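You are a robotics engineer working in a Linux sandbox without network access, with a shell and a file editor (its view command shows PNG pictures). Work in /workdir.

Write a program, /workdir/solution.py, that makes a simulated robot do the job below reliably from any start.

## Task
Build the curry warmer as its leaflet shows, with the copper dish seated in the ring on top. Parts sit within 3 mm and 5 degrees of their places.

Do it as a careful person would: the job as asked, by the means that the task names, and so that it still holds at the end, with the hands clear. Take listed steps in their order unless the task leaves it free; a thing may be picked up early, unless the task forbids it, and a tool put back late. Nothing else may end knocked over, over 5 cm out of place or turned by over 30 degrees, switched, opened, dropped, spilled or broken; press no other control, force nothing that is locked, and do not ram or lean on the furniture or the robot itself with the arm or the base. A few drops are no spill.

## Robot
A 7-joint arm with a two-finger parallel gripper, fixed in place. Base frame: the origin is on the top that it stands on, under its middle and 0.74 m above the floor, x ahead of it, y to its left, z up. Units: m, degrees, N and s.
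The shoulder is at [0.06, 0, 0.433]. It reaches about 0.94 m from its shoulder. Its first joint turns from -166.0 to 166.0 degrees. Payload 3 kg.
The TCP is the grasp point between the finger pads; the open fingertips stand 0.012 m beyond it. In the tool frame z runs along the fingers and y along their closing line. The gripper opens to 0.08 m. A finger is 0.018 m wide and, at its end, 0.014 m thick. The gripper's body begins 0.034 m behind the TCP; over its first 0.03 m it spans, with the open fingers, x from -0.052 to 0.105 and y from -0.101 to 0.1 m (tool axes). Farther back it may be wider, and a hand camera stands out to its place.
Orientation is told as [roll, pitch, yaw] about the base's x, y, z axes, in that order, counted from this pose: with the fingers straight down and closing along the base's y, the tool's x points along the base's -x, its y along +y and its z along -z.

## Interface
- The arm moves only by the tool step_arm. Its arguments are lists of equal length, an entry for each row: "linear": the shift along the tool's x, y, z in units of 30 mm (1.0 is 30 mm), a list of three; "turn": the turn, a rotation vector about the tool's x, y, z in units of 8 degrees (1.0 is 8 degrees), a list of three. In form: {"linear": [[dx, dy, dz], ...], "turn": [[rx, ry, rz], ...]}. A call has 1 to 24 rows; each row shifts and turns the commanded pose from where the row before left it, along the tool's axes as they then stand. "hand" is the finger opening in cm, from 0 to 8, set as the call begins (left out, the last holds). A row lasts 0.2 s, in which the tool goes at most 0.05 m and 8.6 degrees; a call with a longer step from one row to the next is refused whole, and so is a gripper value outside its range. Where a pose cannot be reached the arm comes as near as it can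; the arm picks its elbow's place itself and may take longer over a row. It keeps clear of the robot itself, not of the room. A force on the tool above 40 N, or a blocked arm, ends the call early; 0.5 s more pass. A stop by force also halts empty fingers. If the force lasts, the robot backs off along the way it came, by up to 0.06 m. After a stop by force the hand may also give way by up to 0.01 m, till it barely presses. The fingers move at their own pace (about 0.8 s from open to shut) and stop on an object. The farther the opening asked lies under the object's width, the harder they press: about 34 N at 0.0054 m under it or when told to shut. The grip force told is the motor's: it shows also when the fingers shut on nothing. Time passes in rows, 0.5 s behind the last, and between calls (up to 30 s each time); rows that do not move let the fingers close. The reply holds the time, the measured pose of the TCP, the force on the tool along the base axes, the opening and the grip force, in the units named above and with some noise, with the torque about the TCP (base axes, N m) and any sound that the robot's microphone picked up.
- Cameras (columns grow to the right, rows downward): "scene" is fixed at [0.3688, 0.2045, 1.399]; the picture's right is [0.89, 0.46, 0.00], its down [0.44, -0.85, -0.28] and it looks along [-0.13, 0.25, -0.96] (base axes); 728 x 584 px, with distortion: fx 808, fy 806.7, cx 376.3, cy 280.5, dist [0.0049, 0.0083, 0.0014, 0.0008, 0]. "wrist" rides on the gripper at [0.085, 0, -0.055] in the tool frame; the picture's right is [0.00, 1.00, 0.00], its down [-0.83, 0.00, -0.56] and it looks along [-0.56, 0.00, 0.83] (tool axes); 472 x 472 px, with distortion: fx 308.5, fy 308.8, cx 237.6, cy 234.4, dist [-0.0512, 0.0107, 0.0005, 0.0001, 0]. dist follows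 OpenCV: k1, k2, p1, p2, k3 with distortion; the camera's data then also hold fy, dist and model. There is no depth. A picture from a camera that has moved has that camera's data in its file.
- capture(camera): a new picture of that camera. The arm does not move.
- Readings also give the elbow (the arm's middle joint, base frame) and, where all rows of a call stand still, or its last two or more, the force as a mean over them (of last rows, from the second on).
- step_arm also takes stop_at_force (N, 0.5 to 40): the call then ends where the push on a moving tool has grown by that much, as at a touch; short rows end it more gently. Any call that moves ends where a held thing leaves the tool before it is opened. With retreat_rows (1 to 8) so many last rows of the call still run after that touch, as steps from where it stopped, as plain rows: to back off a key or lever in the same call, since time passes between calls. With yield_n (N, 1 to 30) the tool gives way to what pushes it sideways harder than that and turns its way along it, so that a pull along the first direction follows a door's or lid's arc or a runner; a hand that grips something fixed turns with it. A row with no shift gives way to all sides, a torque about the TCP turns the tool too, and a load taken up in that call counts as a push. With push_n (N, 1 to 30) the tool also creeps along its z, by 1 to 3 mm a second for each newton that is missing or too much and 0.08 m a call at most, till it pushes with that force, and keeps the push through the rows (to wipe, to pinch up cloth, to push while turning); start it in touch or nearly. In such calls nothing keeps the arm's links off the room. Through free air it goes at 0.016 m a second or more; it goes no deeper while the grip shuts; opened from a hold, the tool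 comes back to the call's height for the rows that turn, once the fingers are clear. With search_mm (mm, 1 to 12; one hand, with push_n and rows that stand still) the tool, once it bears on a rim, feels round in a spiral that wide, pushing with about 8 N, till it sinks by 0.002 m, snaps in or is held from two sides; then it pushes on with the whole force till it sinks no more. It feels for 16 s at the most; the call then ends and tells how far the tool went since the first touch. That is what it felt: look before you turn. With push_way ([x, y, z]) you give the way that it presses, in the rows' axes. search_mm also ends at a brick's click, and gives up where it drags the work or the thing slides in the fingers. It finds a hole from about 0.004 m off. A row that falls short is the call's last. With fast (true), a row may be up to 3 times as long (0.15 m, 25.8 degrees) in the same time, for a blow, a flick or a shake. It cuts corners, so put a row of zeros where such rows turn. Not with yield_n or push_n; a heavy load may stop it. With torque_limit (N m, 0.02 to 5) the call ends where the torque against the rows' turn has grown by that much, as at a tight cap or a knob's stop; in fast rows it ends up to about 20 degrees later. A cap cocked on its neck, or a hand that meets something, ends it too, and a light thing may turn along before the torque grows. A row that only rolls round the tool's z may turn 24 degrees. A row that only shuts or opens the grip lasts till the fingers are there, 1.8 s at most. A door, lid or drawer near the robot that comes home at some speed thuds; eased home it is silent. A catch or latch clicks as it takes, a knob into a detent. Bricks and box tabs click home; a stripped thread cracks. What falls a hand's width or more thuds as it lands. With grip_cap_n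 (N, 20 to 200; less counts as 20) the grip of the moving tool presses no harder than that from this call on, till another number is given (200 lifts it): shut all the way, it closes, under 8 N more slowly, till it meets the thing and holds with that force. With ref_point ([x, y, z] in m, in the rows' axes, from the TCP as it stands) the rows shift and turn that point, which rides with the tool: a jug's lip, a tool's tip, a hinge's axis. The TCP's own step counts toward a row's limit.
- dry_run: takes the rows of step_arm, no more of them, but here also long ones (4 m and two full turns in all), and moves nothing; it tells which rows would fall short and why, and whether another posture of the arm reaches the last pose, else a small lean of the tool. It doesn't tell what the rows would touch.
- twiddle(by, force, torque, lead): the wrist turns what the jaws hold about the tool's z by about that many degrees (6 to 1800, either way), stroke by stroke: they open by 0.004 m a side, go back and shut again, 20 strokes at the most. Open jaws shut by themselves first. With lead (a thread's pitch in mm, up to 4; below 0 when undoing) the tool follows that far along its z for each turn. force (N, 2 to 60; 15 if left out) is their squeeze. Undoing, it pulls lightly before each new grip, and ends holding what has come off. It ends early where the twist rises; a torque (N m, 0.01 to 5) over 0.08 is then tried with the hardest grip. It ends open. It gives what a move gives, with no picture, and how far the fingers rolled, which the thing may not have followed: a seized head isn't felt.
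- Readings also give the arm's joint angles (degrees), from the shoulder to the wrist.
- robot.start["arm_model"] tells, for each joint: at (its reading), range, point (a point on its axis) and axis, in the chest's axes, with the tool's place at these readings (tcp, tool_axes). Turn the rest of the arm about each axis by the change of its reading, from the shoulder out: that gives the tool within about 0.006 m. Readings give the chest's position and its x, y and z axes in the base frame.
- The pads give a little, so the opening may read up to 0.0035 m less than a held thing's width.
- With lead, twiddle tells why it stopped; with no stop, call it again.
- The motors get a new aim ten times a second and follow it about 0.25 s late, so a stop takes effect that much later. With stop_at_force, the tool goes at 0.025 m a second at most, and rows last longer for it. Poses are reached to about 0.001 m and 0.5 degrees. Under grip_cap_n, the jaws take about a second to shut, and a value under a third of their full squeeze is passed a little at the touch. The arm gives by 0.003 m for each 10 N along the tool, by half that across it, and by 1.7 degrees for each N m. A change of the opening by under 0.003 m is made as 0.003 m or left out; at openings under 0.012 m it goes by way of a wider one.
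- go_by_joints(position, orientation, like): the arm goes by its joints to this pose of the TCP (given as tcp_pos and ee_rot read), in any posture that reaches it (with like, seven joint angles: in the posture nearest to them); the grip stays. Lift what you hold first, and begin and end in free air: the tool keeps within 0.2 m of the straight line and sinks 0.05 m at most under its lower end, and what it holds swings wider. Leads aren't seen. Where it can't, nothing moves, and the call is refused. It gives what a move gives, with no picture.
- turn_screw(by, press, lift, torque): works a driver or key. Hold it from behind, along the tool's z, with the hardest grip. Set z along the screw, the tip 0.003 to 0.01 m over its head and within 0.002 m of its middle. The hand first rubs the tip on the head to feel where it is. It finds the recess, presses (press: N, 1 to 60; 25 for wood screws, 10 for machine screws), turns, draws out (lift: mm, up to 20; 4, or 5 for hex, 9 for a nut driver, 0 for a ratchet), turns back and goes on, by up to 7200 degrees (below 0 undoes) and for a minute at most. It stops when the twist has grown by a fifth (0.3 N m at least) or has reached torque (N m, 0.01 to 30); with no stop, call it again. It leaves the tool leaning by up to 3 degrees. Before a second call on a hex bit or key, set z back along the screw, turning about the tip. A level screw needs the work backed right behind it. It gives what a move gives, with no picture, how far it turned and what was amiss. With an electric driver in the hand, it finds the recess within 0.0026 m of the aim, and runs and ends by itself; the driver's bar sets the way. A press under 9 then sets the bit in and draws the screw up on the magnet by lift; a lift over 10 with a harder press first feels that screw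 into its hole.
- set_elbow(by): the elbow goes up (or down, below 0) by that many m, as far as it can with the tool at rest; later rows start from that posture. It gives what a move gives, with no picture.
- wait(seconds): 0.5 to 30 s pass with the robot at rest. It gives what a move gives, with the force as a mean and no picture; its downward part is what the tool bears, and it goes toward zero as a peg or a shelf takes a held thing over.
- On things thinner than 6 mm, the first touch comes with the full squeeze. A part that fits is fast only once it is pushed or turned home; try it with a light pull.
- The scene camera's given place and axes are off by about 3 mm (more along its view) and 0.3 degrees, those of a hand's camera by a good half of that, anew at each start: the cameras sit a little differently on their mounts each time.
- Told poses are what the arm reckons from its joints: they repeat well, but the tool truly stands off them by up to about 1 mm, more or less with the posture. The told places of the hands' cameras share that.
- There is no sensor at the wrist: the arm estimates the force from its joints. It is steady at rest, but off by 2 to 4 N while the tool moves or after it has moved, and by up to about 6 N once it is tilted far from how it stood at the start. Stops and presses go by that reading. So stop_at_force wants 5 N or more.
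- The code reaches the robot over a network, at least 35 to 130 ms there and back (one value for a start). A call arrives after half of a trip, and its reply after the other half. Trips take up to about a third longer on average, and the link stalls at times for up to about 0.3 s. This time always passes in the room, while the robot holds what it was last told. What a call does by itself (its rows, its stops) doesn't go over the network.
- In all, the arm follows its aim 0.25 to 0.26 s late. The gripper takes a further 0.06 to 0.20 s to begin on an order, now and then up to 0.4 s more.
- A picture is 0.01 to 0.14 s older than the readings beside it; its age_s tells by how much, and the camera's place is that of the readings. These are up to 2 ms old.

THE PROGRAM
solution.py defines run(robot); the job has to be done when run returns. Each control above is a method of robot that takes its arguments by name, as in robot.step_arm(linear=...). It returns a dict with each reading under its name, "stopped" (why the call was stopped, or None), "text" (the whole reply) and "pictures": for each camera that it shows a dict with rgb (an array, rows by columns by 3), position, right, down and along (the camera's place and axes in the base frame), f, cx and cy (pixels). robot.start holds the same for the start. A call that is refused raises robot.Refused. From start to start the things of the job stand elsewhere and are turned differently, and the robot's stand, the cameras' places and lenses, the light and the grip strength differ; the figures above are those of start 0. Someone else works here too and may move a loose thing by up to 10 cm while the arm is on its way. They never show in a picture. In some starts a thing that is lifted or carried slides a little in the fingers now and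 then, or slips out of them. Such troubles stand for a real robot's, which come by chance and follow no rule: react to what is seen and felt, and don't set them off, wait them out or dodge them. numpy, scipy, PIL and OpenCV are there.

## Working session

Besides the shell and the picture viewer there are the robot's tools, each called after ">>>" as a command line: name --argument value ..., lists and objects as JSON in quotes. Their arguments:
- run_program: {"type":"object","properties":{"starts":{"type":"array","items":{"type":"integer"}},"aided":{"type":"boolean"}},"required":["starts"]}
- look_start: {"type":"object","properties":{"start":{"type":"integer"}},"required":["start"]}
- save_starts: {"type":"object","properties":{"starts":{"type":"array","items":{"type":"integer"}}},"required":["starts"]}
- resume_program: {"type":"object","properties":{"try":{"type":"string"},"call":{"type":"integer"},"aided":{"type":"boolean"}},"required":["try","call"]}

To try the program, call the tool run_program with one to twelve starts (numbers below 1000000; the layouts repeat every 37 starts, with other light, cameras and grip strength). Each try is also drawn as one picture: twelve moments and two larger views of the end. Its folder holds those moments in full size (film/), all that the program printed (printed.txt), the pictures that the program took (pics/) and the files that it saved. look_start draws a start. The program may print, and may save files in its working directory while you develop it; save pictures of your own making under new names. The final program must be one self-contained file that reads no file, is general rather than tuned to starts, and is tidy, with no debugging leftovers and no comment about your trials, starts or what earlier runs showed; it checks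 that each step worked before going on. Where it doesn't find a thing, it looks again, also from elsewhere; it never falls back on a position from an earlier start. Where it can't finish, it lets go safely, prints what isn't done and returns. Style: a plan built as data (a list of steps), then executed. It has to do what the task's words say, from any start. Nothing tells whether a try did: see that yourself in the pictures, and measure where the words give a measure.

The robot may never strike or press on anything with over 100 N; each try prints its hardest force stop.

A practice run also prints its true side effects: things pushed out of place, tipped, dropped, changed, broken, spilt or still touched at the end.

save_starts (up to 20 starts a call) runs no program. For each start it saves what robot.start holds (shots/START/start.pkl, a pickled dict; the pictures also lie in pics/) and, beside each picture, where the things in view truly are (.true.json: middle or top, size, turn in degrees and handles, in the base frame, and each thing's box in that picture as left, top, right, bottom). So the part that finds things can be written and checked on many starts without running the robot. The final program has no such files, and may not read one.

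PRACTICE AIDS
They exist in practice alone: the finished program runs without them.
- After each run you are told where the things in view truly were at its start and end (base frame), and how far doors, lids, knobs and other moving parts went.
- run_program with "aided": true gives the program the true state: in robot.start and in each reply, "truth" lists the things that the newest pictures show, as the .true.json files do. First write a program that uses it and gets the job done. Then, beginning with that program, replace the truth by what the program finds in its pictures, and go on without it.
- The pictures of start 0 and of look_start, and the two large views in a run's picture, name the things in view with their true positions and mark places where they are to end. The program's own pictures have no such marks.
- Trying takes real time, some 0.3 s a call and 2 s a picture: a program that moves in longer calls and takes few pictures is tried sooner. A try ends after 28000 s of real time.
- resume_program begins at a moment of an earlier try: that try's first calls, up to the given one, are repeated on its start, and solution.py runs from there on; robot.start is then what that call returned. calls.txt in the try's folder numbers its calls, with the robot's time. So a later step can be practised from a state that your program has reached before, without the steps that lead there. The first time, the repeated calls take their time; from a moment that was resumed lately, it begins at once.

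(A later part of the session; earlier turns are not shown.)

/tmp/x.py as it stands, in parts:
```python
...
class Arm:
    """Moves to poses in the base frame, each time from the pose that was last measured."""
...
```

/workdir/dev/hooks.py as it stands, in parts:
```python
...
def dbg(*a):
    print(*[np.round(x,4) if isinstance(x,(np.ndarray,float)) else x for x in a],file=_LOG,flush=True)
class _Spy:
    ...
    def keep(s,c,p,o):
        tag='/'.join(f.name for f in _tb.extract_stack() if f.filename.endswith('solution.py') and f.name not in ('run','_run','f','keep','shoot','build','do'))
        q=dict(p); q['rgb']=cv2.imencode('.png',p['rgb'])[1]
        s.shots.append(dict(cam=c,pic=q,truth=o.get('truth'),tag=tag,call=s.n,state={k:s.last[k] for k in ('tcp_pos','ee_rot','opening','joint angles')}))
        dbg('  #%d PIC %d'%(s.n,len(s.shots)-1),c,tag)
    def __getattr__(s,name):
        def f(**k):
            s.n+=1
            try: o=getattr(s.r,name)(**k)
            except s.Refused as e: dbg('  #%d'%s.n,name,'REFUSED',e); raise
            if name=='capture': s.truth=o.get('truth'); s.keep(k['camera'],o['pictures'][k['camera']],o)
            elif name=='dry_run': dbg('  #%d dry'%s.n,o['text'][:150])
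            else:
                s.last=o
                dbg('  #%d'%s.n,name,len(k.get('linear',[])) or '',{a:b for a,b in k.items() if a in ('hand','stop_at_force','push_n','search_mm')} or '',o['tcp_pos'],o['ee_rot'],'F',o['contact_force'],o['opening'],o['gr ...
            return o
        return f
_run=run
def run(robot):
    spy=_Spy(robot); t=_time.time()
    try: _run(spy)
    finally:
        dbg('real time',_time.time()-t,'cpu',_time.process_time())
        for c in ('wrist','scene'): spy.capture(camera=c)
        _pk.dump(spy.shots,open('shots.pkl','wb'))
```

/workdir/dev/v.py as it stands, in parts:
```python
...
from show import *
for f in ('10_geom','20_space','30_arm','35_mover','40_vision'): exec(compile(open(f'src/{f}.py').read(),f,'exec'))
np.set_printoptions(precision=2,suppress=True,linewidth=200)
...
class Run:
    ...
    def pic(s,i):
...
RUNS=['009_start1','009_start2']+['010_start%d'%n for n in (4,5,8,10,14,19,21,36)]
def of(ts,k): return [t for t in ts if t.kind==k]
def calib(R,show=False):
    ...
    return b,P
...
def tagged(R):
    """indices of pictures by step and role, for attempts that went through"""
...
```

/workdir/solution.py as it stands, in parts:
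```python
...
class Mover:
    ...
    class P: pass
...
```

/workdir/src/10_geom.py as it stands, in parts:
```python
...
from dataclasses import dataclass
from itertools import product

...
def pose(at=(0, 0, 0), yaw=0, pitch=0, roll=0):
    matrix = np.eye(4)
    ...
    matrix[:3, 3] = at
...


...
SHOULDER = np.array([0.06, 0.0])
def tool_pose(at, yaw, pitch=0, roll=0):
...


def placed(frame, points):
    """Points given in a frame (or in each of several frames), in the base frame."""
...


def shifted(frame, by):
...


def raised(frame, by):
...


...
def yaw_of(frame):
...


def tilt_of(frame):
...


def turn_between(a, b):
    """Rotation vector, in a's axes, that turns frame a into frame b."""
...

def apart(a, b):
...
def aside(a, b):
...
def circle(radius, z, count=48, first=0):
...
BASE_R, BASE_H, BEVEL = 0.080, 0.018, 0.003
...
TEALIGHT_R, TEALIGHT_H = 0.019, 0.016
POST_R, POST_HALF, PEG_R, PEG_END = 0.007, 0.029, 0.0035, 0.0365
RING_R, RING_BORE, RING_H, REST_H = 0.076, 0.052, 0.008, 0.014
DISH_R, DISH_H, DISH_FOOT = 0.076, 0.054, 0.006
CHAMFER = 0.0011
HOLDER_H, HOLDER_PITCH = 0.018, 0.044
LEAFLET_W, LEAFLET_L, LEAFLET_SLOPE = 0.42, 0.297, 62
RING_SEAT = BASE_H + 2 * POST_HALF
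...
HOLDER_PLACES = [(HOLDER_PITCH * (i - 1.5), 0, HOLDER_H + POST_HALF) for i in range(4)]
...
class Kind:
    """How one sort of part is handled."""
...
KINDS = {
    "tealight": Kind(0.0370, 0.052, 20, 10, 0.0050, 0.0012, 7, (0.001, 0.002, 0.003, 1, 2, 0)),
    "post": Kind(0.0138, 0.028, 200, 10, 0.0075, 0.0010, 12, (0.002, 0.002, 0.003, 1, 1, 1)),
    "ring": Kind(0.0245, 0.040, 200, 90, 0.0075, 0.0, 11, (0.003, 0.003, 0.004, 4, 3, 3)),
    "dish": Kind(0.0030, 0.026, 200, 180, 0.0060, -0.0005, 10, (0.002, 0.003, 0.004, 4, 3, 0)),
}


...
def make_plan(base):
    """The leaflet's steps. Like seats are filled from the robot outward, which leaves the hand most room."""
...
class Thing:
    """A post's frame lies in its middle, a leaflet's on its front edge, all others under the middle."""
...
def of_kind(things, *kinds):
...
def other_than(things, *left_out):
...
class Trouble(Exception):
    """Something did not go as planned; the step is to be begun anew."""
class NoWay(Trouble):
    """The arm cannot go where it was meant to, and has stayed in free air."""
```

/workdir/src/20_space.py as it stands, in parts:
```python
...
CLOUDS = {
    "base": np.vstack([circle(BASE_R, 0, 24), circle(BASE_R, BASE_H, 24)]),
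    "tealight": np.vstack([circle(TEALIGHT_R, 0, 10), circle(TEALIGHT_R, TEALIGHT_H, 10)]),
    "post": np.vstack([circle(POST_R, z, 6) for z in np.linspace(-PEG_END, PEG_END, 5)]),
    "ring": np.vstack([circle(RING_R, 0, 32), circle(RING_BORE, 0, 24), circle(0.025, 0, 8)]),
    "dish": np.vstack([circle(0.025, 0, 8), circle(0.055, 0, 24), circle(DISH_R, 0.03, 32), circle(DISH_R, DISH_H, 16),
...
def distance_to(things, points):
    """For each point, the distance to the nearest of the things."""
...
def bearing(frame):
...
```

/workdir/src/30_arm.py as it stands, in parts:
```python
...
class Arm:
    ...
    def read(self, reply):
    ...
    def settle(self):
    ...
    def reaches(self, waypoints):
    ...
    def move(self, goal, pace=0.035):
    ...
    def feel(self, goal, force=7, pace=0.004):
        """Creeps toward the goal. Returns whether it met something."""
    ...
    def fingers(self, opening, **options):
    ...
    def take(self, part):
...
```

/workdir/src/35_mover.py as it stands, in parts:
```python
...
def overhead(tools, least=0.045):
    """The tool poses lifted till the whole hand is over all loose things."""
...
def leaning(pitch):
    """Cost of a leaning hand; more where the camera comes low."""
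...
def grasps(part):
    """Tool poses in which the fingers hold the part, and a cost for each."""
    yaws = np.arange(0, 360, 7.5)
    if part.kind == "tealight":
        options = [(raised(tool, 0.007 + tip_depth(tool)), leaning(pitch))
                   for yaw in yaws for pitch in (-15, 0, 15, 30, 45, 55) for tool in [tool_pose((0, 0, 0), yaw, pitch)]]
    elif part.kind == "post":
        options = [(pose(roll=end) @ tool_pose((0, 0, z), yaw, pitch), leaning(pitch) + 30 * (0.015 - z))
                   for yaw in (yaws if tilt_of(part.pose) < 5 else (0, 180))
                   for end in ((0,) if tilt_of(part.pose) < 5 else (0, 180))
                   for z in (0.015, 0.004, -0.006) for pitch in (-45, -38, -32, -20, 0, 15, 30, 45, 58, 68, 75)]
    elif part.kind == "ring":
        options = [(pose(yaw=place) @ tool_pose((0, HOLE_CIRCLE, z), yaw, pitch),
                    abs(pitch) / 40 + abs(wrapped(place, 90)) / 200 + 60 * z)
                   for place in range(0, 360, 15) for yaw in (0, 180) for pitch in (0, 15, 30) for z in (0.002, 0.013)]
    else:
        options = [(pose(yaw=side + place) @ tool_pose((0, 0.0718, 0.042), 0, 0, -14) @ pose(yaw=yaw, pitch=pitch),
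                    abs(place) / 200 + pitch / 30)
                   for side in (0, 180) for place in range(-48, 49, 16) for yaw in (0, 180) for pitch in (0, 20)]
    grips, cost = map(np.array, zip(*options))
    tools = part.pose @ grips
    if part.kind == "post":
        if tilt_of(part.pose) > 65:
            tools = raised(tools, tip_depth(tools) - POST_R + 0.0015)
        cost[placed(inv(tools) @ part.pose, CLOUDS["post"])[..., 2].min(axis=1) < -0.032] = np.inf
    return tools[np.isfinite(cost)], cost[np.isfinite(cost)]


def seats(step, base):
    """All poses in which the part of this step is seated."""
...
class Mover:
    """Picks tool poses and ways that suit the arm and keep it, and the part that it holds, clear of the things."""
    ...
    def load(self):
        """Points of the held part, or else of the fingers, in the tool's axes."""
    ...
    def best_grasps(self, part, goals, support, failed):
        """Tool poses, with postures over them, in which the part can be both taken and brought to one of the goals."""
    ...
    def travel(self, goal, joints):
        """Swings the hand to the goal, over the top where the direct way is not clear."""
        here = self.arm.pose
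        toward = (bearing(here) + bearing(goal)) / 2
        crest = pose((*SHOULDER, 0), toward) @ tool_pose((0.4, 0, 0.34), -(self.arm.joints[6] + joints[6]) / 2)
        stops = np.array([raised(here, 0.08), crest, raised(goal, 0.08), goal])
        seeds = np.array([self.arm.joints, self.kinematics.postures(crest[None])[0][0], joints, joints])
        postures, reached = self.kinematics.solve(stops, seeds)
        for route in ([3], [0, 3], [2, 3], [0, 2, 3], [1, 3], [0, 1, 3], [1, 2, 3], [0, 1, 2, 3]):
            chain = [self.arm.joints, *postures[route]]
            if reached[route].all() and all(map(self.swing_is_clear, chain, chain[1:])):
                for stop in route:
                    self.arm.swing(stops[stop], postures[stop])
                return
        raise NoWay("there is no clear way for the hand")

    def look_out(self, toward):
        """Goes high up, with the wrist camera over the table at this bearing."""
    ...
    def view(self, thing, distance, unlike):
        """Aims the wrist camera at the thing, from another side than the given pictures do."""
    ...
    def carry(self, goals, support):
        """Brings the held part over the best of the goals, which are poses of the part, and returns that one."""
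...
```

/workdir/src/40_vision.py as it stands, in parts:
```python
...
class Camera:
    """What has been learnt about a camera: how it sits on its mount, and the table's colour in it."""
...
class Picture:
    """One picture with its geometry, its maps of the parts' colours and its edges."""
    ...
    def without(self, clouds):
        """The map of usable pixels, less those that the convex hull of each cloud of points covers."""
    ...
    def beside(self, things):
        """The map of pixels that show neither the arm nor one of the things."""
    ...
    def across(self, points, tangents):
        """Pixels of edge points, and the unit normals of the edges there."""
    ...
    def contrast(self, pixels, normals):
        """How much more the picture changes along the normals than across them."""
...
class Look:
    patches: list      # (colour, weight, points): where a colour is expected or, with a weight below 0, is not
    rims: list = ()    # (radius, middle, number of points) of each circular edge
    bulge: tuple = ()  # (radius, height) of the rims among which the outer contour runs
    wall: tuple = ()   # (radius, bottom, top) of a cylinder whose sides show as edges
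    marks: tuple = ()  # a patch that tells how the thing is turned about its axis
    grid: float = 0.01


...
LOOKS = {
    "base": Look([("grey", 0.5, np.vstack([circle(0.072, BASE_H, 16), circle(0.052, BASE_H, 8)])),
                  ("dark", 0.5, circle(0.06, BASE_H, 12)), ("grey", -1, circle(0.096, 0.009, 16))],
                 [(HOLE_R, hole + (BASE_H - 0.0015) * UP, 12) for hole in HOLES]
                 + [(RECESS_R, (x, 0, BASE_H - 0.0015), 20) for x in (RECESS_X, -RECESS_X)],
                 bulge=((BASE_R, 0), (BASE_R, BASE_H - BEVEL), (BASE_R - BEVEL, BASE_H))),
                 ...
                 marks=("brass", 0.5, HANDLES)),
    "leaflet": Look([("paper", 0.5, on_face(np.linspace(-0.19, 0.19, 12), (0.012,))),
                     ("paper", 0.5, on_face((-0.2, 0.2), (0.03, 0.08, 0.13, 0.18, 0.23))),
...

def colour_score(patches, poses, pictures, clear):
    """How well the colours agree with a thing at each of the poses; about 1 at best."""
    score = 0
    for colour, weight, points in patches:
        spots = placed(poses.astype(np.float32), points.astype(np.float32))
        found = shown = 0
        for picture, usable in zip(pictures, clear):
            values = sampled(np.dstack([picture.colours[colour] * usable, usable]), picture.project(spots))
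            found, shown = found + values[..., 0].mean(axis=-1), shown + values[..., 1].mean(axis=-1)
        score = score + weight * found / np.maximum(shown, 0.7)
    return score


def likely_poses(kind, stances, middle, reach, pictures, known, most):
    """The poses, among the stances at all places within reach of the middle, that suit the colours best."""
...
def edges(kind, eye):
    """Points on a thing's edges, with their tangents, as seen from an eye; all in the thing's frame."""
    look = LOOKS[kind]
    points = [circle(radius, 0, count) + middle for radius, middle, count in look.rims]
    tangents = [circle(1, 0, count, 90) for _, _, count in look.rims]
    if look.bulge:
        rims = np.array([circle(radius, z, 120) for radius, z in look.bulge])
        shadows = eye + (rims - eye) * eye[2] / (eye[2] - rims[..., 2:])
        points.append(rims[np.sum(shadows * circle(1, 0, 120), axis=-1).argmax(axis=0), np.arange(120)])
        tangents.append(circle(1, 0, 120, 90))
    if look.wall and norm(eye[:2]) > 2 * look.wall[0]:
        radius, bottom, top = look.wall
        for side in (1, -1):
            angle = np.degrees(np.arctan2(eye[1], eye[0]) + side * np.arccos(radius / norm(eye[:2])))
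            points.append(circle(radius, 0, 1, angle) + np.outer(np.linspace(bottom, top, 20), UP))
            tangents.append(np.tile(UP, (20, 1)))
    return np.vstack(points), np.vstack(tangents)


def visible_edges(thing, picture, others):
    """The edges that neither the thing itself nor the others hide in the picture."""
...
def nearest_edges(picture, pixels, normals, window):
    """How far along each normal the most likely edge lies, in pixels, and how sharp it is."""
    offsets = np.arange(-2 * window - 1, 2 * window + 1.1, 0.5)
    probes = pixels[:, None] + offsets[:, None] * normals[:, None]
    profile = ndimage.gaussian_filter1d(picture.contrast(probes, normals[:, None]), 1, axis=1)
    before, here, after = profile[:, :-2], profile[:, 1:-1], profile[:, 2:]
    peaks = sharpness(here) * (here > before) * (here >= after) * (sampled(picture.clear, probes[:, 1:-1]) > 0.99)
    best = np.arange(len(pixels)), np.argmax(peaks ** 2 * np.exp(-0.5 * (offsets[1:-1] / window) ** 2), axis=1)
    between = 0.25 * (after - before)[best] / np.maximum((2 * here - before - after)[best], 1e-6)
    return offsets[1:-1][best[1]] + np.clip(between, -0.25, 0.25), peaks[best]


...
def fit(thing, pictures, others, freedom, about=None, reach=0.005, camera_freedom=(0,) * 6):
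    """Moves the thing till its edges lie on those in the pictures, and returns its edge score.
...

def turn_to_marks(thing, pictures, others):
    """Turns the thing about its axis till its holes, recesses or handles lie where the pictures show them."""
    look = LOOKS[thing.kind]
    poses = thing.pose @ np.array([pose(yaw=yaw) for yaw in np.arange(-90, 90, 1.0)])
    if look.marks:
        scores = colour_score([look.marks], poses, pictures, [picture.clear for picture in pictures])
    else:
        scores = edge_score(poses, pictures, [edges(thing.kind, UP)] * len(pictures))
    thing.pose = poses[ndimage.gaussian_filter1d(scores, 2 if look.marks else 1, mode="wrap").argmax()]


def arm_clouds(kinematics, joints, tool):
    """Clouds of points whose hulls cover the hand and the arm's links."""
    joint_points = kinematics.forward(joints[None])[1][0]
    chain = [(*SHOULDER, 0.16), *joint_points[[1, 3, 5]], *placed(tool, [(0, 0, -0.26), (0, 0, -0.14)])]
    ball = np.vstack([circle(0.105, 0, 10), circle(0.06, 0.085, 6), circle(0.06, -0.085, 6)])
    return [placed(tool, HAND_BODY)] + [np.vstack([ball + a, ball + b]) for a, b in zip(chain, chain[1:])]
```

```bash
cd /workdir && cat > src/45_eyes.py <<'E'
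# ---------------------------------------------------------------- finding the things

def stances(heights, tilts=(0,), radius=0.0, yaws=(0,)):
    """Poses of a thing that lies flat at one of the heights, or leans on something with its lowest edge there."""
    return [pose((0, 0, height + radius * np.sin(np.radians(tilt))), yaw, tilt)
            for height in heights for tilt in tilts for yaw in (range(0, 360, 45) if tilt else yaws)]


AS_LAID_OUT = {
    "leaflet": stances([0], yaws=range(0, 360, 4)),
    "base": stances([0]),
    "ring": stances([REST_H]),
    "dish": stances([0]),
    "tealight": stances([0]),
    "holder": stances([0], yaws=range(0, 180, 4)),
}
ANYHOW = {
    "base": stances([0]),
    "tealight": stances([0, 0.007, 0.014, 0.021, 0.03]) + stances([0], [35], TEALIGHT_R),
    "post": stances([BASE_H + POST_HALF, PEG_END]) + [
        pose((0, 0, height), yaw, tilt) for height, tilt in [(POST_R, 90), (0.017, 70), (0.026, 90), (0.028, 50), (0.034, 70)]
        for yaw in range(0, 180 if tilt == 90 else 360, 15)],
    "ring": stances([0, REST_H, 0.028, RING_SEAT, RING_SEAT + RING_H]) + stances([0], [10, 20, 32], RING_R),
    "dish": stances([0, 0.018, RING_SEAT, RING_SEAT + RING_H]) + stances([0, RING_SEAT], [12, 25], RING_BORE),
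}
SURE_COLOURS = {"leaflet": 0.7, "base": 0.85, "ring": 0.65, "dish": 0.7, "tealight": 0.8, "holder": 0.45}
LEAST_COLOURS = {"base": 0.3, "ring": 0.15, "dish": 0.3, "tealight": 0.5, "post": 0.4}
LEAST_EDGES = {"base": 0.6, "ring": 0.62, "dish": 0.6, "tealight": 0.72, "post": 0.58}
VIEW_DISTANCE = {"base": 0.2, "ring": 0.21, "dish": 0.26, "tealight": 0.18, "post": 0.17}
FREE, LEVEL, SLIGHT = (0.01, 0.01, 0.01, 10, 10, 5), (0.01, 0.01, 0.002, 0, 0, 5), (0.002, 0.002, 0.0005, 0, 0, 0.7)


def upright(frame):
    return pose(frame[:3, 3], yaw_of(frame))


def along_axis(frame):
    """A post's frame, turned about its axis till y is level, with z not pointing down."""
    x, y, z = frame[:3, 2] * (1 if frame[2, 2] >= 0 else -1)
    return pose(frame[:3, 3], np.degrees(np.arctan2(y, x)), np.degrees(np.arccos(min(z, 1))))


class Eyes:
    """Keeps the list of things in step with what the cameras show."""

    def __init__(self, arm, mover, things):
        self.arm, self.mover, self.things = arm, mover, things
        self.cameras = {"scene": Camera(), "wrist": Camera()}
        scene = self.shoot("scene").frame
        middle = bearing(pose(scene[:3, 3] - scene[:3, 2] * scene[2, 3] / scene[2, 2]))
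        self.lookouts = middle + np.array([-20, 28, 62, 4, -48])

    def shoot(self, camera="wrist"):
        self.arm.settle()
        shot = self.arm.robot.capture(camera=camera)["pictures"][camera]
        picture = Picture(shot, self.cameras[camera], self.arm.pose, self.arm.opening)
        if camera == "scene":
            picture.clear = picture.without(arm_clouds(self.mover.kinematics, self.arm.joints, self.arm.pose))
        return picture

    def overviews(self):
        """Pictures of the whole table: a list that grows with each further place that is looked from."""
        pictures = []
        for toward in self.lookouts:
            with suppress(NoWay):
                self.mover.look_out(toward)
                pictures += [self.shoot(), self.shoot("scene")]
            if len(pictures) > 2:
                yield pictures

    def close_ups(self, thing, count, pictures=()):
        pictures = list(pictures)
        while len(pictures) < count:
            self.mover.view(thing, VIEW_DISTANCE[thing.kind], pictures)
            pictures.append(self.shoot())
        return pictures

    def known(self, thing=None):
        """The things whose pixels say nothing about this one."""
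        return [other for other in other_than(self.things, thing)
                if other.kind in ("robot", "leaflet", "dish") or other is self.arm.held
                or other.kind in CLOUDS and (not thing or main_colour(other.kind) == main_colour(thing.kind))]

    def survey(self):
        """Finds all things, measures the base and the cameras' mounts, and returns the base."""
        for pictures in self.overviews():
            if self.sketch(pictures):
                break
        if not of_kind(self.things, "base"):
            raise Trouble("the base is not to be seen")
        base, = of_kind(self.things, "base")
        fit(base, self.close_ups(base, 3, self.locate(base)), self.known(base), (0.01, 0.01, 0.0003, 0, 0, 5),
            camera_freedom=(0.003, 0.003, 0.003, 0.1, 0.1, 0.1))
        fit(base, pictures[1::2], self.known(base), np.zeros(6), reach=0.015,
            camera_freedom=(0.003, 0.003, 0.003, 0.5, 0.5, 0.1))
        for thing in of_kind(self.things, "ring", "dish", "tealight"):
            self.refine(thing, pictures, LEVEL)
        self.things += [Thing("rest", pose((*ring.pose[:2, 3], 0), yaw_of(ring.pose) + turn))
                        for ring in of_kind(self.things, "ring") for turn in (0, 90)]
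        self.find_holder(pictures)
        return base

    def sketch(self, pictures):
        """Places the things roughly, by their colours. Returns whether all of them showed clearly."""
        self.things[:] = of_kind(self.things, "robot")
        sure = True
        for kind in ("leaflet", "base", "ring", "dish", "tealight", "tealight"):
            found = likely_poses(kind, AS_LAID_OUT[kind], SHOULDER, 1.0, pictures, self.known(), 1)
            self.things += [Thing(kind, frame) for frame, _ in found]
            sure &= any(score > SURE_COLOURS[kind] for _, score in found)
        return sure

    def find_holder(self, pictures):
        """Finds the holder by its row of posts."""
        for pictures in chain([pictures], self.overviews()):
            known = of_kind(self.things, "robot", "leaflet", "dish")
            for frame, score in likely_poses("holder", AS_LAID_OUT["holder"], SHOULDER, 1.0, pictures, known, 1):
                if score > SURE_COLOURS["holder"]:
                    self.things += [Thing("holder", frame), *[Thing("post", frame @ pose(at)) for at in HOLDER_PLACES]]
                    return
        raise Trouble("the posts are not to be seen")

    def refine(self, thing, pictures, freedom):
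        """Fits the thing to the pictures from a rough pose. Returns how well it then shows: above 0 is good."""
        others = other_than(self.things, thing)
        edge = fit(thing, pictures, others, freedom, reach=0.8 * LOOKS[thing.kind].grid)
        if thing.kind == "post":
            thing.pose = along_axis(thing.pose)
        if tilt_of(thing.pose) < (6 if thing.kind == "tealight" else 2.5):
            thing.pose, freedom = upright(thing.pose), LEVEL
        if thing.kind in ("base", "ring", "dish"):
            turn_to_marks(thing, pictures)
        edge = fit(thing, pictures, others, freedom, reach=0.003)
        return self.merit(thing, pictures, edge)

    def colours(self, thing, pictures):
        clear = [picture.beside(self.known(thing)) for picture in pictures]
        return float(colour_score(LOOKS[thing.kind].patches, thing.pose, pictures, clear))

    def merit(self, thing, pictures, edge):
        return min(edge - LEAST_EDGES[thing.kind], self.colours(thing, pictures) - LEAST_COLOURS[thing.kind])

    def recognise(self, thing, pictures):
        """Measures the thing in close-ups, at or near its last place. Returns whether it is there."""
        before, results = thing.pose, []
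        guesses = likely_poses(thing.kind, ANYHOW[thing.kind], before[:3, 3], 0.045, pictures, self.known(thing), 3)
        for thing.pose in [before, *[frame for frame, _ in guesses]]:
            merit = self.refine(thing, pictures, LEVEL if thing.kind == "base" else FREE)
            if all(apart(thing.pose, twin.pose) > 0.01 for twin in of_kind(self.known(thing), thing.kind)):
                results.append((merit, thing.pose))
        merit, thing.pose = max([(0, before), *results], key=lambda result: result[0])
        return merit > 0

    def locate(self, thing):
        """Measures the thing from close by, after a search if it has left its place. Returns the close-ups."""
        before, tried = thing.pose, []
        for thing.pose in chain([before], self.search(thing)):
            if sum(apart(thing.pose, frame) < 0.02 for frame in tried) < 2:
                tried.append(thing.pose)
                with suppress(NoWay):
                    pictures = self.close_ups(thing, 2 if len(tried) < 3 else 3)
                    if self.recognise(thing, pictures):
                        return pictures
            thing.pose = before
        raise Trouble(f"the {thing.kind} is not to be found")

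    def search(self, thing):
        """Places where the thing may be, seen from over its last place first and from all round the table then."""
        before, nearby = thing.pose, []
        with suppress(NoWay):
            self.mover.view(thing, 0.4, [])
            nearby = [[self.shoot(), self.shoot("scene")]]
        for pictures in chain(nearby, self.overviews()):
            found = likely_poses(thing.kind, ANYHOW[thing.kind], before[:3, 3], 0.15 + 0.05 * len(pictures),
                                 pictures, self.known(thing), 2)
            yield from (frame for frame, score in found if score > 0.3)

    def confirm(self, thing, picture):
        """Corrects the thing's pose by a picture from close by. Returns False if the picture shows it to be gone."""
        before, others = thing.pose, other_than(self.things, thing)
        if len(visible_edges(thing, picture, others)[0]) < 25:
            return True
        edge = fit(thing, [picture], others, SLIGHT, about=upright(before), reach=0.003)
        if edge > LEAST_EDGES[thing.kind] - 0.1 and apart(before, thing.pose) < 0.005:
            return True
        thing.pose = before
        return False

    def keep_track(self, loose):
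        """Follows, by the scene camera, loose things that someone has moved."""
        picture = self.shoot("scene")
        for thing in of_kind(loose, "tealight", "ring", "dish"):
            bare = colour_score([("wood", 1, LOOKS[thing.kind].patches[0][2])], thing.pose, [picture], [picture.clear])
            if bare > 0.3:
                stance = shifted(thing.pose, (*-thing.pose[:2, 3], 0))
                for frame, score in likely_poses(thing.kind, [stance], thing.pose[:3, 3], 0.13, [picture], self.known(thing), 1):
                    if score > SURE_COLOURS[thing.kind]:
                        thing.pose = frame

    def measure_grip(self, picture):
        """Finds how the part now sits between the fingers; it may have slid down."""
        part, tool = self.arm.held, self.arm.pose
        results = []
        for slide in np.arange(0, 0.016, 0.003):
            trial = Thing(part.kind, raised(part.pose, -slide))
            edge = fit(trial, [picture], [], KINDS[part.kind].play, about=tool, reach=0.0025)
            results.append((edge - 2 * apart(trial.pose, part.pose), trial.pose))
        merit, frame = max(results, key=lambda result: result[0])
        if merit > 0.5:
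            part.pose, self.arm.grip = frame, inv(frame) @ tool


E
cat > src/50_task.py <<'E'
# ---------------------------------------------------------------- building

ATTEMPTS = 8
NUDGES = np.vstack([np.zeros((2, 3)), circle(0.0014, 0, 5), circle(0.0028, 0, 7)])


class Builder:
    """Carries out the plan: each step is tried till its part is seen in its seat."""

    def __init__(self, robot):
        self.things = [Thing("robot", pose())]
        self.arm = Arm(robot)
        self.mover = Mover(self.arm, self.things)
        self.eyes = Eyes(self.arm, self.mover, self.things)
        self.base = Thing("base", pose())
        self.seated = []
        self.failed_grasps = []
        self.taken_from = None
        self.holder_drawn = False

    def build(self):
        try:
            self.persist("survey", self.survey)
            for step in make_plan(self.base):
                self.do(step)
            print("The curry warmer is built.")
        except Trouble as trouble:
            left = ", ".join(step.name for step in make_plan(self.base)[len(self.seated):])
            print(f"Not done: {left} ({trouble}).")
        with suppress(Trouble):
            self.mover.look_out(bearing(self.arm.pose))

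    def persist(self, name, action):
        for _ in range(ATTEMPTS):
            try:
                return action()
            except Trouble as trouble:
                print(f"{name}: {trouble}")
                self.let_go()
        raise Trouble(f"{name} failed {ATTEMPTS} times")

    def survey(self):
        self.arm.fingers(0.08)
        self.base = self.eyes.survey()

    def do(self, step):
        loose = of_kind(other_than(self.things, *self.seated), step.kind)
        if not loose:
            loose = [Thing(step.kind, self.base.pose)]
            self.things += loose
        part = max(loose, key=lambda thing: distance_to(of_kind(self.things, "robot"), thing.pose[:3, 3]))
        self.failed_grasps = []
        self.persist(step.name, lambda: self.fit_part(step, part))
        self.seated.append(part)

    def fit_part(self, step, part):
        self.eyes.keep_track(other_than(self.things, *self.seated))
        if self.is_seated(step, part, self.eyes.locate(part)):
            return
        self.pick_up(part, seats(step, self.base))
        self.set_in(step, part)
        self.release(KINDS[part.kind].opening)
        pictures = self.eyes.close_ups(part, 2, [self.eyes.shoot()])
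        if not (self.eyes.recognise(part, pictures) and self.is_seated(step, part, pictures)):
            raise Trouble("the part does not sit in its place")

    def is_seated(self, step, part, pictures):
        if aside(part.pose, self.base.pose) > BASE_R:
            return False
        if not self.eyes.confirm(self.base, pictures[-1]):
            self.eyes.locate(self.base)
        seat = min(seats(step, self.base), key=lambda frame: norm(turn_between(frame, part.pose)))
        turned = norm(turn_between(seat, part.pose)) if part.kind in ("ring", "dish") else tilt_of(part.pose)
        return aside(seat, part.pose) < 0.0028 and abs(seat[2, 3] - part.pose[2, 3]) < 0.0028 and turned < 3.5

    def pick_up(self, part, goals):
        tool = self.go_over(part, goals)
        self.failed_grasps.append(tool)
        grip = inv(part.pose) @ tool
        self.arm.move(raised(tool, 0.045), 0.02)
        if not self.eyes.confirm(part, self.eyes.shoot()):
            raise Trouble("the part is no longer where it was seen")
        self.descend(part.pose @ grip, 0.035)
        self.arm.take(part)
        self.failed_grasps.pop()
        self.taken_from = part.pose
        self.arm.move(raised(self.arm.pose, 0.014), 0.004)

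    def go_over(self, part, goals):
        """Brings the open fingers over the best grasp that the arm can reach, and returns that grasp."""
        self.arm.fingers(KINDS[part.kind].opening)
        refused = list(self.failed_grasps)
        for tool, joints in islice(self.mover.best_grasps(part, goals, self.base, refused), 30):
            with suppress(NoWay):
                self.mover.travel(overhead(tool), joints)
                if self.arm.reaches([tool]):
                    return tool
            refused.append(tool)
        holder, = of_kind(self.things, "holder")
        if not self.holder_drawn and aside(holder.pose, part.pose) < 0.16:
            self.draw_holder(holder, part)
        raise NoWay("the hand cannot get at the part")

    def descend(self, tool, height):
        self.arm.move(raised(tool, height), 0.01)
        if self.arm.feel(tool, 10):
            raise Trouble("the hand met something on its way down")

    def draw_holder(self, holder, part):
        raise NotImplementedError

    def set_in(self, step, part):
        kind = KINDS[part.kind]
        seat = self.bring(step)
        for nudge in NUDGES:
            self.arm.move(raised(self.base.pose @ seat @ self.arm.grip, kind.entry + 0.012), 0.008)
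            picture = self.eyes.shoot()
            self.eyes.measure_grip(picture)
            self.eyes.confirm(self.base, picture)
            tool = shifted(self.base.pose @ seat @ self.arm.grip, nudge)
            self.arm.feel(raised(tool, kind.entry + 0.003), kind.push)
            self.arm.feel(raised(tool, kind.gap), kind.push, 0.0015)
            if self.arm.pose[2, 3] < tool[2, 3] + 0.0028:
                return
            self.arm.move(raised(self.arm.pose, 0.008), 0.004)
        raise Trouble("the part does not go into its seat")

    def bring(self, step):
        """Carries the held part over its seat, which it returns in the base's frame."""
        seat = self.mover.carry(seats(step, self.base), self.base)
        picture = self.eyes.shoot()
        self.eyes.measure_grip(picture)
        if not self.eyes.confirm(self.base, picture):
            before = self.base.pose
            self.arm.move(overhead(self.arm.pose, 0.08), 0.015)
            self.eyes.locate(self.base)
            self.base.pose = self.base.pose @ pose(yaw=180 * round((yaw_of(before) - yaw_of(self.base.pose)) / 180))
            for thing in self.seated:
                thing.pose = self.base.pose @ inv(before) @ thing.pose
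            seat = self.mover.carry(seats(step, self.base), self.base)
        return inv(self.base.pose) @ seat

    def release(self, opening):
        self.arm.fingers(opening)
        self.arm.move(overhead(self.arm.pose), 0.015)
        self.arm.fingers(0.08)

    def let_go(self):
        """Puts a held part back, or else down, and leaves the open hand over all things."""
        with suppress(Trouble):
            if self.arm.held:
                part, kind = self.arm.held, KINDS[self.arm.held.kind]
                if aside(part.pose, self.taken_from) > 0.002:
                    self.mover.carry(self.taken_from[None], None)
                self.arm.feel(raised(self.taken_from @ self.arm.grip, 0.012), kind.push)
                self.arm.feel(raised(self.taken_from @ self.arm.grip, 0.001), kind.push, 0.0015)
        with suppress(Trouble):
            if self.arm.held and apart(self.arm.held.pose, self.taken_from) > 0.01:
                height = placed(self.arm.pose, self.mover.load())[:, 2].min()
                self.arm.feel(raised(self.arm.pose, -height), 7, 0.002)
        with suppress(Trouble):
            self.release(min(self.arm.opening + 0.014, 0.08))


def run(robot):
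    Builder(robot).build()
E
python - <<'E'
s=open('/workdir/src/10_geom.py').read().replace('from itertools import product','from itertools import chain, islice, product'); open('/workdir/src/10_geom.py','w').write(s)
s=open('/workdir/src/35_mover.py').read().replace('chain = [self.arm','legs = [self.arm').replace('chain, chain[1:]','legs, legs[1:]'); open('/workdir/src/35_mover.py','w').write(s)
s=open('/workdir/src/40_vision.py').read().replace('chain = [(*SH','links = [(*SH').replace('chain, chain[1:]','links, links[1:]').replace('def turn_to_marks(thing, pictures, others)','def turn_to_marks(thing, pictures)')
s=s.replace('def colour_score(','''def main_colour(kind):
    return LOOKS[kind].patches[0][0]


def colour_score(''')
open('/workdir/src/40_vision.py','w').write(s)
s=open('/workdir/src/20_space.py').read().replace('circle(RING_R, 0, 32), circle(RING_BORE','circle(RING_R, 0, 32), circle(RING_R, RING_H, 16), circle(RING_BORE'); open('/workdir/src/20_space.py','w').write(s)
E
```

```text
(no output)
```

```bash
cd /workdir && python - <<'E'
s=open('src/45_eyes.py').read()
a=s.index('        base, = of_kind(self.things, "base")'); b=s.index('    def sketch')
s=s[:a]+'''        base, = of_kind(self.things, "base")
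        self.calibrate(base, pictures[1::2])
        for thing in of_kind(self.things, "ring", "dish", "tealight"):
            self.refine(thing, pictures, LEVEL)
        self.things += [Thing("rest", raised(ring.pose, -ring.pose[2, 3])) for ring in of_kind(self.things, "ring")]
        self.orient_rest(pictures)
        self.find_holder(pictures)
        return base

    def calibrate(self, base, scene_pictures):
        """Fits the base together with the wrist camera's mount, and then the scene camera's mount to the base."""
        pictures, others = self.close_ups(base, 3), other_than(self.things, base)
        on_table, mount = (0.01, 0.01, 0.0003, 0, 0, 5), (0.003, 0.003, 0.003, 0.1, 0.1, 0.1)
        for base.pose, _ in likely_poses("base", ANYHOW["base"], base.pose[:3, 3], 0.04, pictures, self.known(base), 1):
            fit(base, pictures, others, on_table, reach=0.01, camera_freedom=mount)
        turn_to_marks(base, pictures)
        if self.merit(base, pictures, fit(base, pictures, others, on_table, reach=0.003, camera_freedom=mount)) < 0.05:
            self.cameras["wrist"].mount = np.eye(4)
            raise Trouble("the base is not where it seemed to be")
        fit(base, scene_pictures, others, np.zeros(6), reach=0.015, camera_freedom=(0.003, 0.003, 0.003, 0.5, 0.5, 0.1))

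    def orient_rest(self, pictures):
        """The ring's holes leave open which way the rails of its rest run; their edges tell."""
        for rest in of_kind(self.things, "rest"):
            both = [Thing("rest", rest.pose @ pose(yaw=turn)) for turn in (0, 90)]
            rest.pose = max(both, key=lambda trial: fit(trial, pictures, other_than(self.things, rest), SLIGHT)).pose

'''+s[b:]
s=s.replace("        edge = fit(thing, pictures, others, freedom, reach=0.8","        fit(thing, pictures, others, freedom, reach=0.8")
open('src/45_eyes.py','w').write(s)
s=open('src/40_vision.py').read()
s=s.replace('''    bulge: tuple''','''    lines: list = ()   # (start, end) of each straight edge
    bulge: tuple''')
s=s.replace('''    "leaflet": Look(''','''    "rest": Look([], lines=[((side * x, -0.072, REST_H), (side * x, 0.072, REST_H)) for side in (1, -1) for x in RAIL]),
    "leaflet": Look(''')
s=s.replace('''    if look.bulge:''','''    for start, end in look.lines:
        points.append(np.linspace(start, end, 30))
        tangents.append(np.tile(np.subtract(end, start) / norm(np.subtract(end, start)), (30, 1)))
    if look.bulge:''')
open('src/40_vision.py','w').write(s)
s=open('src/10_geom.py').read()
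s=s.replace("CHAMFER = 0.0011\n","CHAMFER = 0.0011\nRAIL = 0.034, 0.042\n").replace('''4, 3, 0)),
}''','''4, 3, 0)),
    "holder": Kind(0.0395, 0.060, 20, 180, 0, 0, 15, ()),
}''')
open('src/10_geom.py','w').write(s)
s=open('src/35_mover.py').read()
s=s.replace('''    else:
        options = [(pose(yaw=side''','''    elif part.kind == "holder":
        options = [(tool_pose((x, 0, 0.018), yaw, pitch), leaning(pitch) + 5 * abs(x))
                   for x in np.linspace(-0.066, 0.066, 7) for yaw in (0, 180) for pitch in (0, 15, 30, 45)]
    else:
        options = [(pose(yaw=side''')
open('src/35_mover.py','w').write(s)
s=open('src/50_task.py').read()
s=s.replace('''        raise NotImplementedError
''','''        """Slides the holder a little way from the robot's stand, where that leaves no room to take a post."""
        self.holder_drawn = True
        posts = [post for post in of_kind(other_than(self.things, *self.seated), "post") if tilt_of(post.pose) < 5]
        shift = max(circle(0.037, 0, 24), key=lambda by: distance_to(of_kind(self.things, "robot"), part.pose[:3, 3] + by))
        self.descend(self.go_over(holder, shifted(holder.pose, shift)[None]), 0.06)
        self.arm.take(holder)
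        before = self.taken_from = holder.pose
        self.arm.feel(shifted(self.arm.pose, shift), KINDS["holder"].push)
        for post in posts:
            post.pose = holder.pose @ inv(before) @ post.pose
        self.release(KINDS["holder"].opening)
''')
s=s.replace("if not self.holder_drawn and aside(holder.pose, part.pose) < 0.16:",'if part.kind == "post" and not self.holder_drawn and tilt_of(part.pose) < 5 and aside(holder.pose, part.pose) < 0.08:')
s=s.replace('''        if self.is_seated(step, part, self.eyes.locate(part)):
            return
''','''        pictures = self.eyes.locate(part)
        if self.is_seated(step, part, pictures):
            return
        if part.kind == "ring":
            self.eyes.orient_rest(pictures)
''')
open('src/50_task.py','w').write(s)
s=open('dev/hooks.py').read()
s=s.replace("f.name not in ('run','_run','f','keep','shoot','build','do')","f.name not in ('run','_run','f','keep','shoot','build','do','persist','<lambda>','fit_part','w')")
s=s.replace("_run=run\n",'''_NAMES={'base':'warmer base','post':'brass post','tealight':'red tealight','ring':'top ring','dish':'copper curry dish','holder':'post holder','rest':'ring rest','leaflet':'curry warmer leaflet'}
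_SPY=[None]
def _err(t):
    tr=[x for sh in _SPY[0].shots[::-1][:12] for x in (sh['truth'] or []) if x['name']==_NAMES.get(t.kind)]
    c=placed(t.pose,[(0,.0965*(t.kind=='leaflet'),{'base':.009,'tealight':.0085,'ring':.004,'dish':.0325,'holder':.009,'rest':.007,'leaflet':.1325}.get(t.kind,0))])[0]
    me='%s at %s yaw %.1f tilt %.1f'%(t.kind,np.round(t.pose[:3,3],4),yaw_of(t.pose),tilt_of(t.pose))
    if not tr: return me
    x=min(tr[:{'post':4,'tealight':2}.get(t.kind,1)*(4 if t.kind in('post','tealight') else 1)],key=lambda x:norm(c-x['centre']))
    return me+' ERR %s trueyaw %s tilt %s'%(np.round((c-x['centre'])*1e3,1),x['yaw'],x['tilt'])
def _wrap(cls,name,after):
    g=getattr(cls,name)
    def w(s,*a,**k):
        r=g(s,*a,**k); after(s,r,*a); return r
    setattr(cls,name,w)
_fit=fit; _E=[0]
def fit(*a,**k):
    _E.append(_fit(*a,**k)); return _E[-1]
_lp=likely_poses
def likely_poses(kind,*a):
    r=_lp(kind,*a); dbg('   likely',kind,[(np.round(f[:3,3],3).tolist(),round(float(tilt_of(f))),round(float(s),2)) for f,s in r]); return r
_wrap(Eyes,'merit',lambda s,r,t,P,e:dbg('   merit %s edge %.2f colour %.2f'%(t.kind,e,s.colours(t,P)),t.pose[:3,3],round(tilt_of(t.pose))))
_wrap(Eyes,'recognise',lambda s,r,t,P:dbg('RECOGNISE',r,_err(t)))
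_wrap(Eyes,'confirm',lambda s,r,t,P:dbg('CONFIRM',r,'%.2f'%_E[-1],_err(t)))
_wrap(Eyes,'measure_grip',lambda s,r,P:dbg('GRIP %.2f'%max(_E[-6:]),np.round(s.arm.grip[:3,3]*1e3,1),_err(s.arm.held)))
_wrap(Eyes,'survey',lambda s,r:[dbg('SURVEY',_err(t)) for t in s.things]+[dbg('MOUNT',s.cameras['wrist'].mount[:3,3]*1e3)])
_wrap(Builder,'is_seated',lambda s,r,st,t,P:dbg('SEATED',r,np.round(((inv(s.base.pose)@t.pose)[:3,3]-st.seat)*1e3,1)) if aside(t.pose,s.base.pose)<.08 else 0)
_wrap(Builder,'set_in',lambda s,r,st,t:dbg('SETIN',np.round(((inv(s.base.pose)@t.pose)[:3,3]-st.seat)*1e3,1)))
_fp=Builder.fit_part
def _fit_part(s,step,part):
    dbg('STEP',step.name)
    try: return _fp(s,step,part)
    except Trouble as e: dbg('TROUBLE',e); raise
_fit_part.__code__=_fit_part.__code__.replace(co_name='w'); Builder.fit_part=_fit_part
_run=run
''').replace("spy=_Spy(robot); t=","spy=_SPY[0]=_Spy(robot); t=").replace("            else:\n                s.last=o\n                dbg(","            else:\n                s.last=o\n                if name!='wait' or s.verbose: dbg(").replace("            return o\n","            s.verbose='stop_at_force' in k\n            return o\n").replace("s.n=0;","s.n=0; s.verbose=False;")
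open('dev/hooks.py','w').write(s)
E
cat > dev/mk.sh <<'E'
cd /workdir; cat src/*.py "$@" > solution.py; python -m py_compile solution.py; wc -l solution.py
E
sed -i "s/'35_mover','40_vision')/'35_mover','40_vision','45_eyes','50_task')/" dev/v.py
sh dev/mk.sh dev/hooks.py
cat > /tmp/q.py <<'E'
exec(open('dev/v.py').read())
A=0; xs=np.arange(.028,.048,.0005); zs=np.arange(.010,.018,.001)
for r in RUNS:
    R=Run(r); b0,P=calib(R); n,k,I=tagged(R)[-2]; P=[R.pic(I[x]) for x in ('over','near')]; t=of(P[0].true,'ring')[0]; fit(t,P,[],LEVEL); q=raised(t.pose,-t.pose[2,3])
    print([round(fit(Thing('rest',q@pose(yaw=y)),PP,[t],SLIGHT),2) for PP in (P,[R.pic(i) for i in (3,5,7)]) for y in (0,90)],end=' ')
    for p in P:
        pts=np.array([(s*x,y,z) for z in zs for x in xs for s in (1,-1) for y in np.linspace(-.02,.02,9)]); px,nn=p.across(placed(q,pts),q[:3,1]); A=A+p.contrast(px,nn).reshape(len(zs),len(xs),-1).mean(-1)
print([(xs[j].round(4),zs[i].round(4),A[i,j].round(2)) for i,j in np.argwhere((A==ndimage.maximum_filter(A,3))&(A>.6*A.max()))])
E
python /tmp/q.py
```

```text
1460 solution.py
[0.69, 0.22, 0.73, 0.3] [0.67, 0.31, 0.77, 0.38] [0.71, 0.29, 0.72, 0.36] [0.68, 0.19, 0.65, 0.29] [0.71, 0.3, 0.73, 0.4] [0.76, 0.19, 0.72, 0.32] [0.69, 0.25, 0.7, 0.35] [0.69, 0.17, 0.69, 0.36] [0.71, 0.32, 0.75, 0.37] [0.69, 0.22, 0.72, 0.32] [(np.float64(0.0325), np.float64(0.013), np.float64(3.05)), (np.float64(0.0425), np.float64(0.013), np.float64(4.12))]
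```

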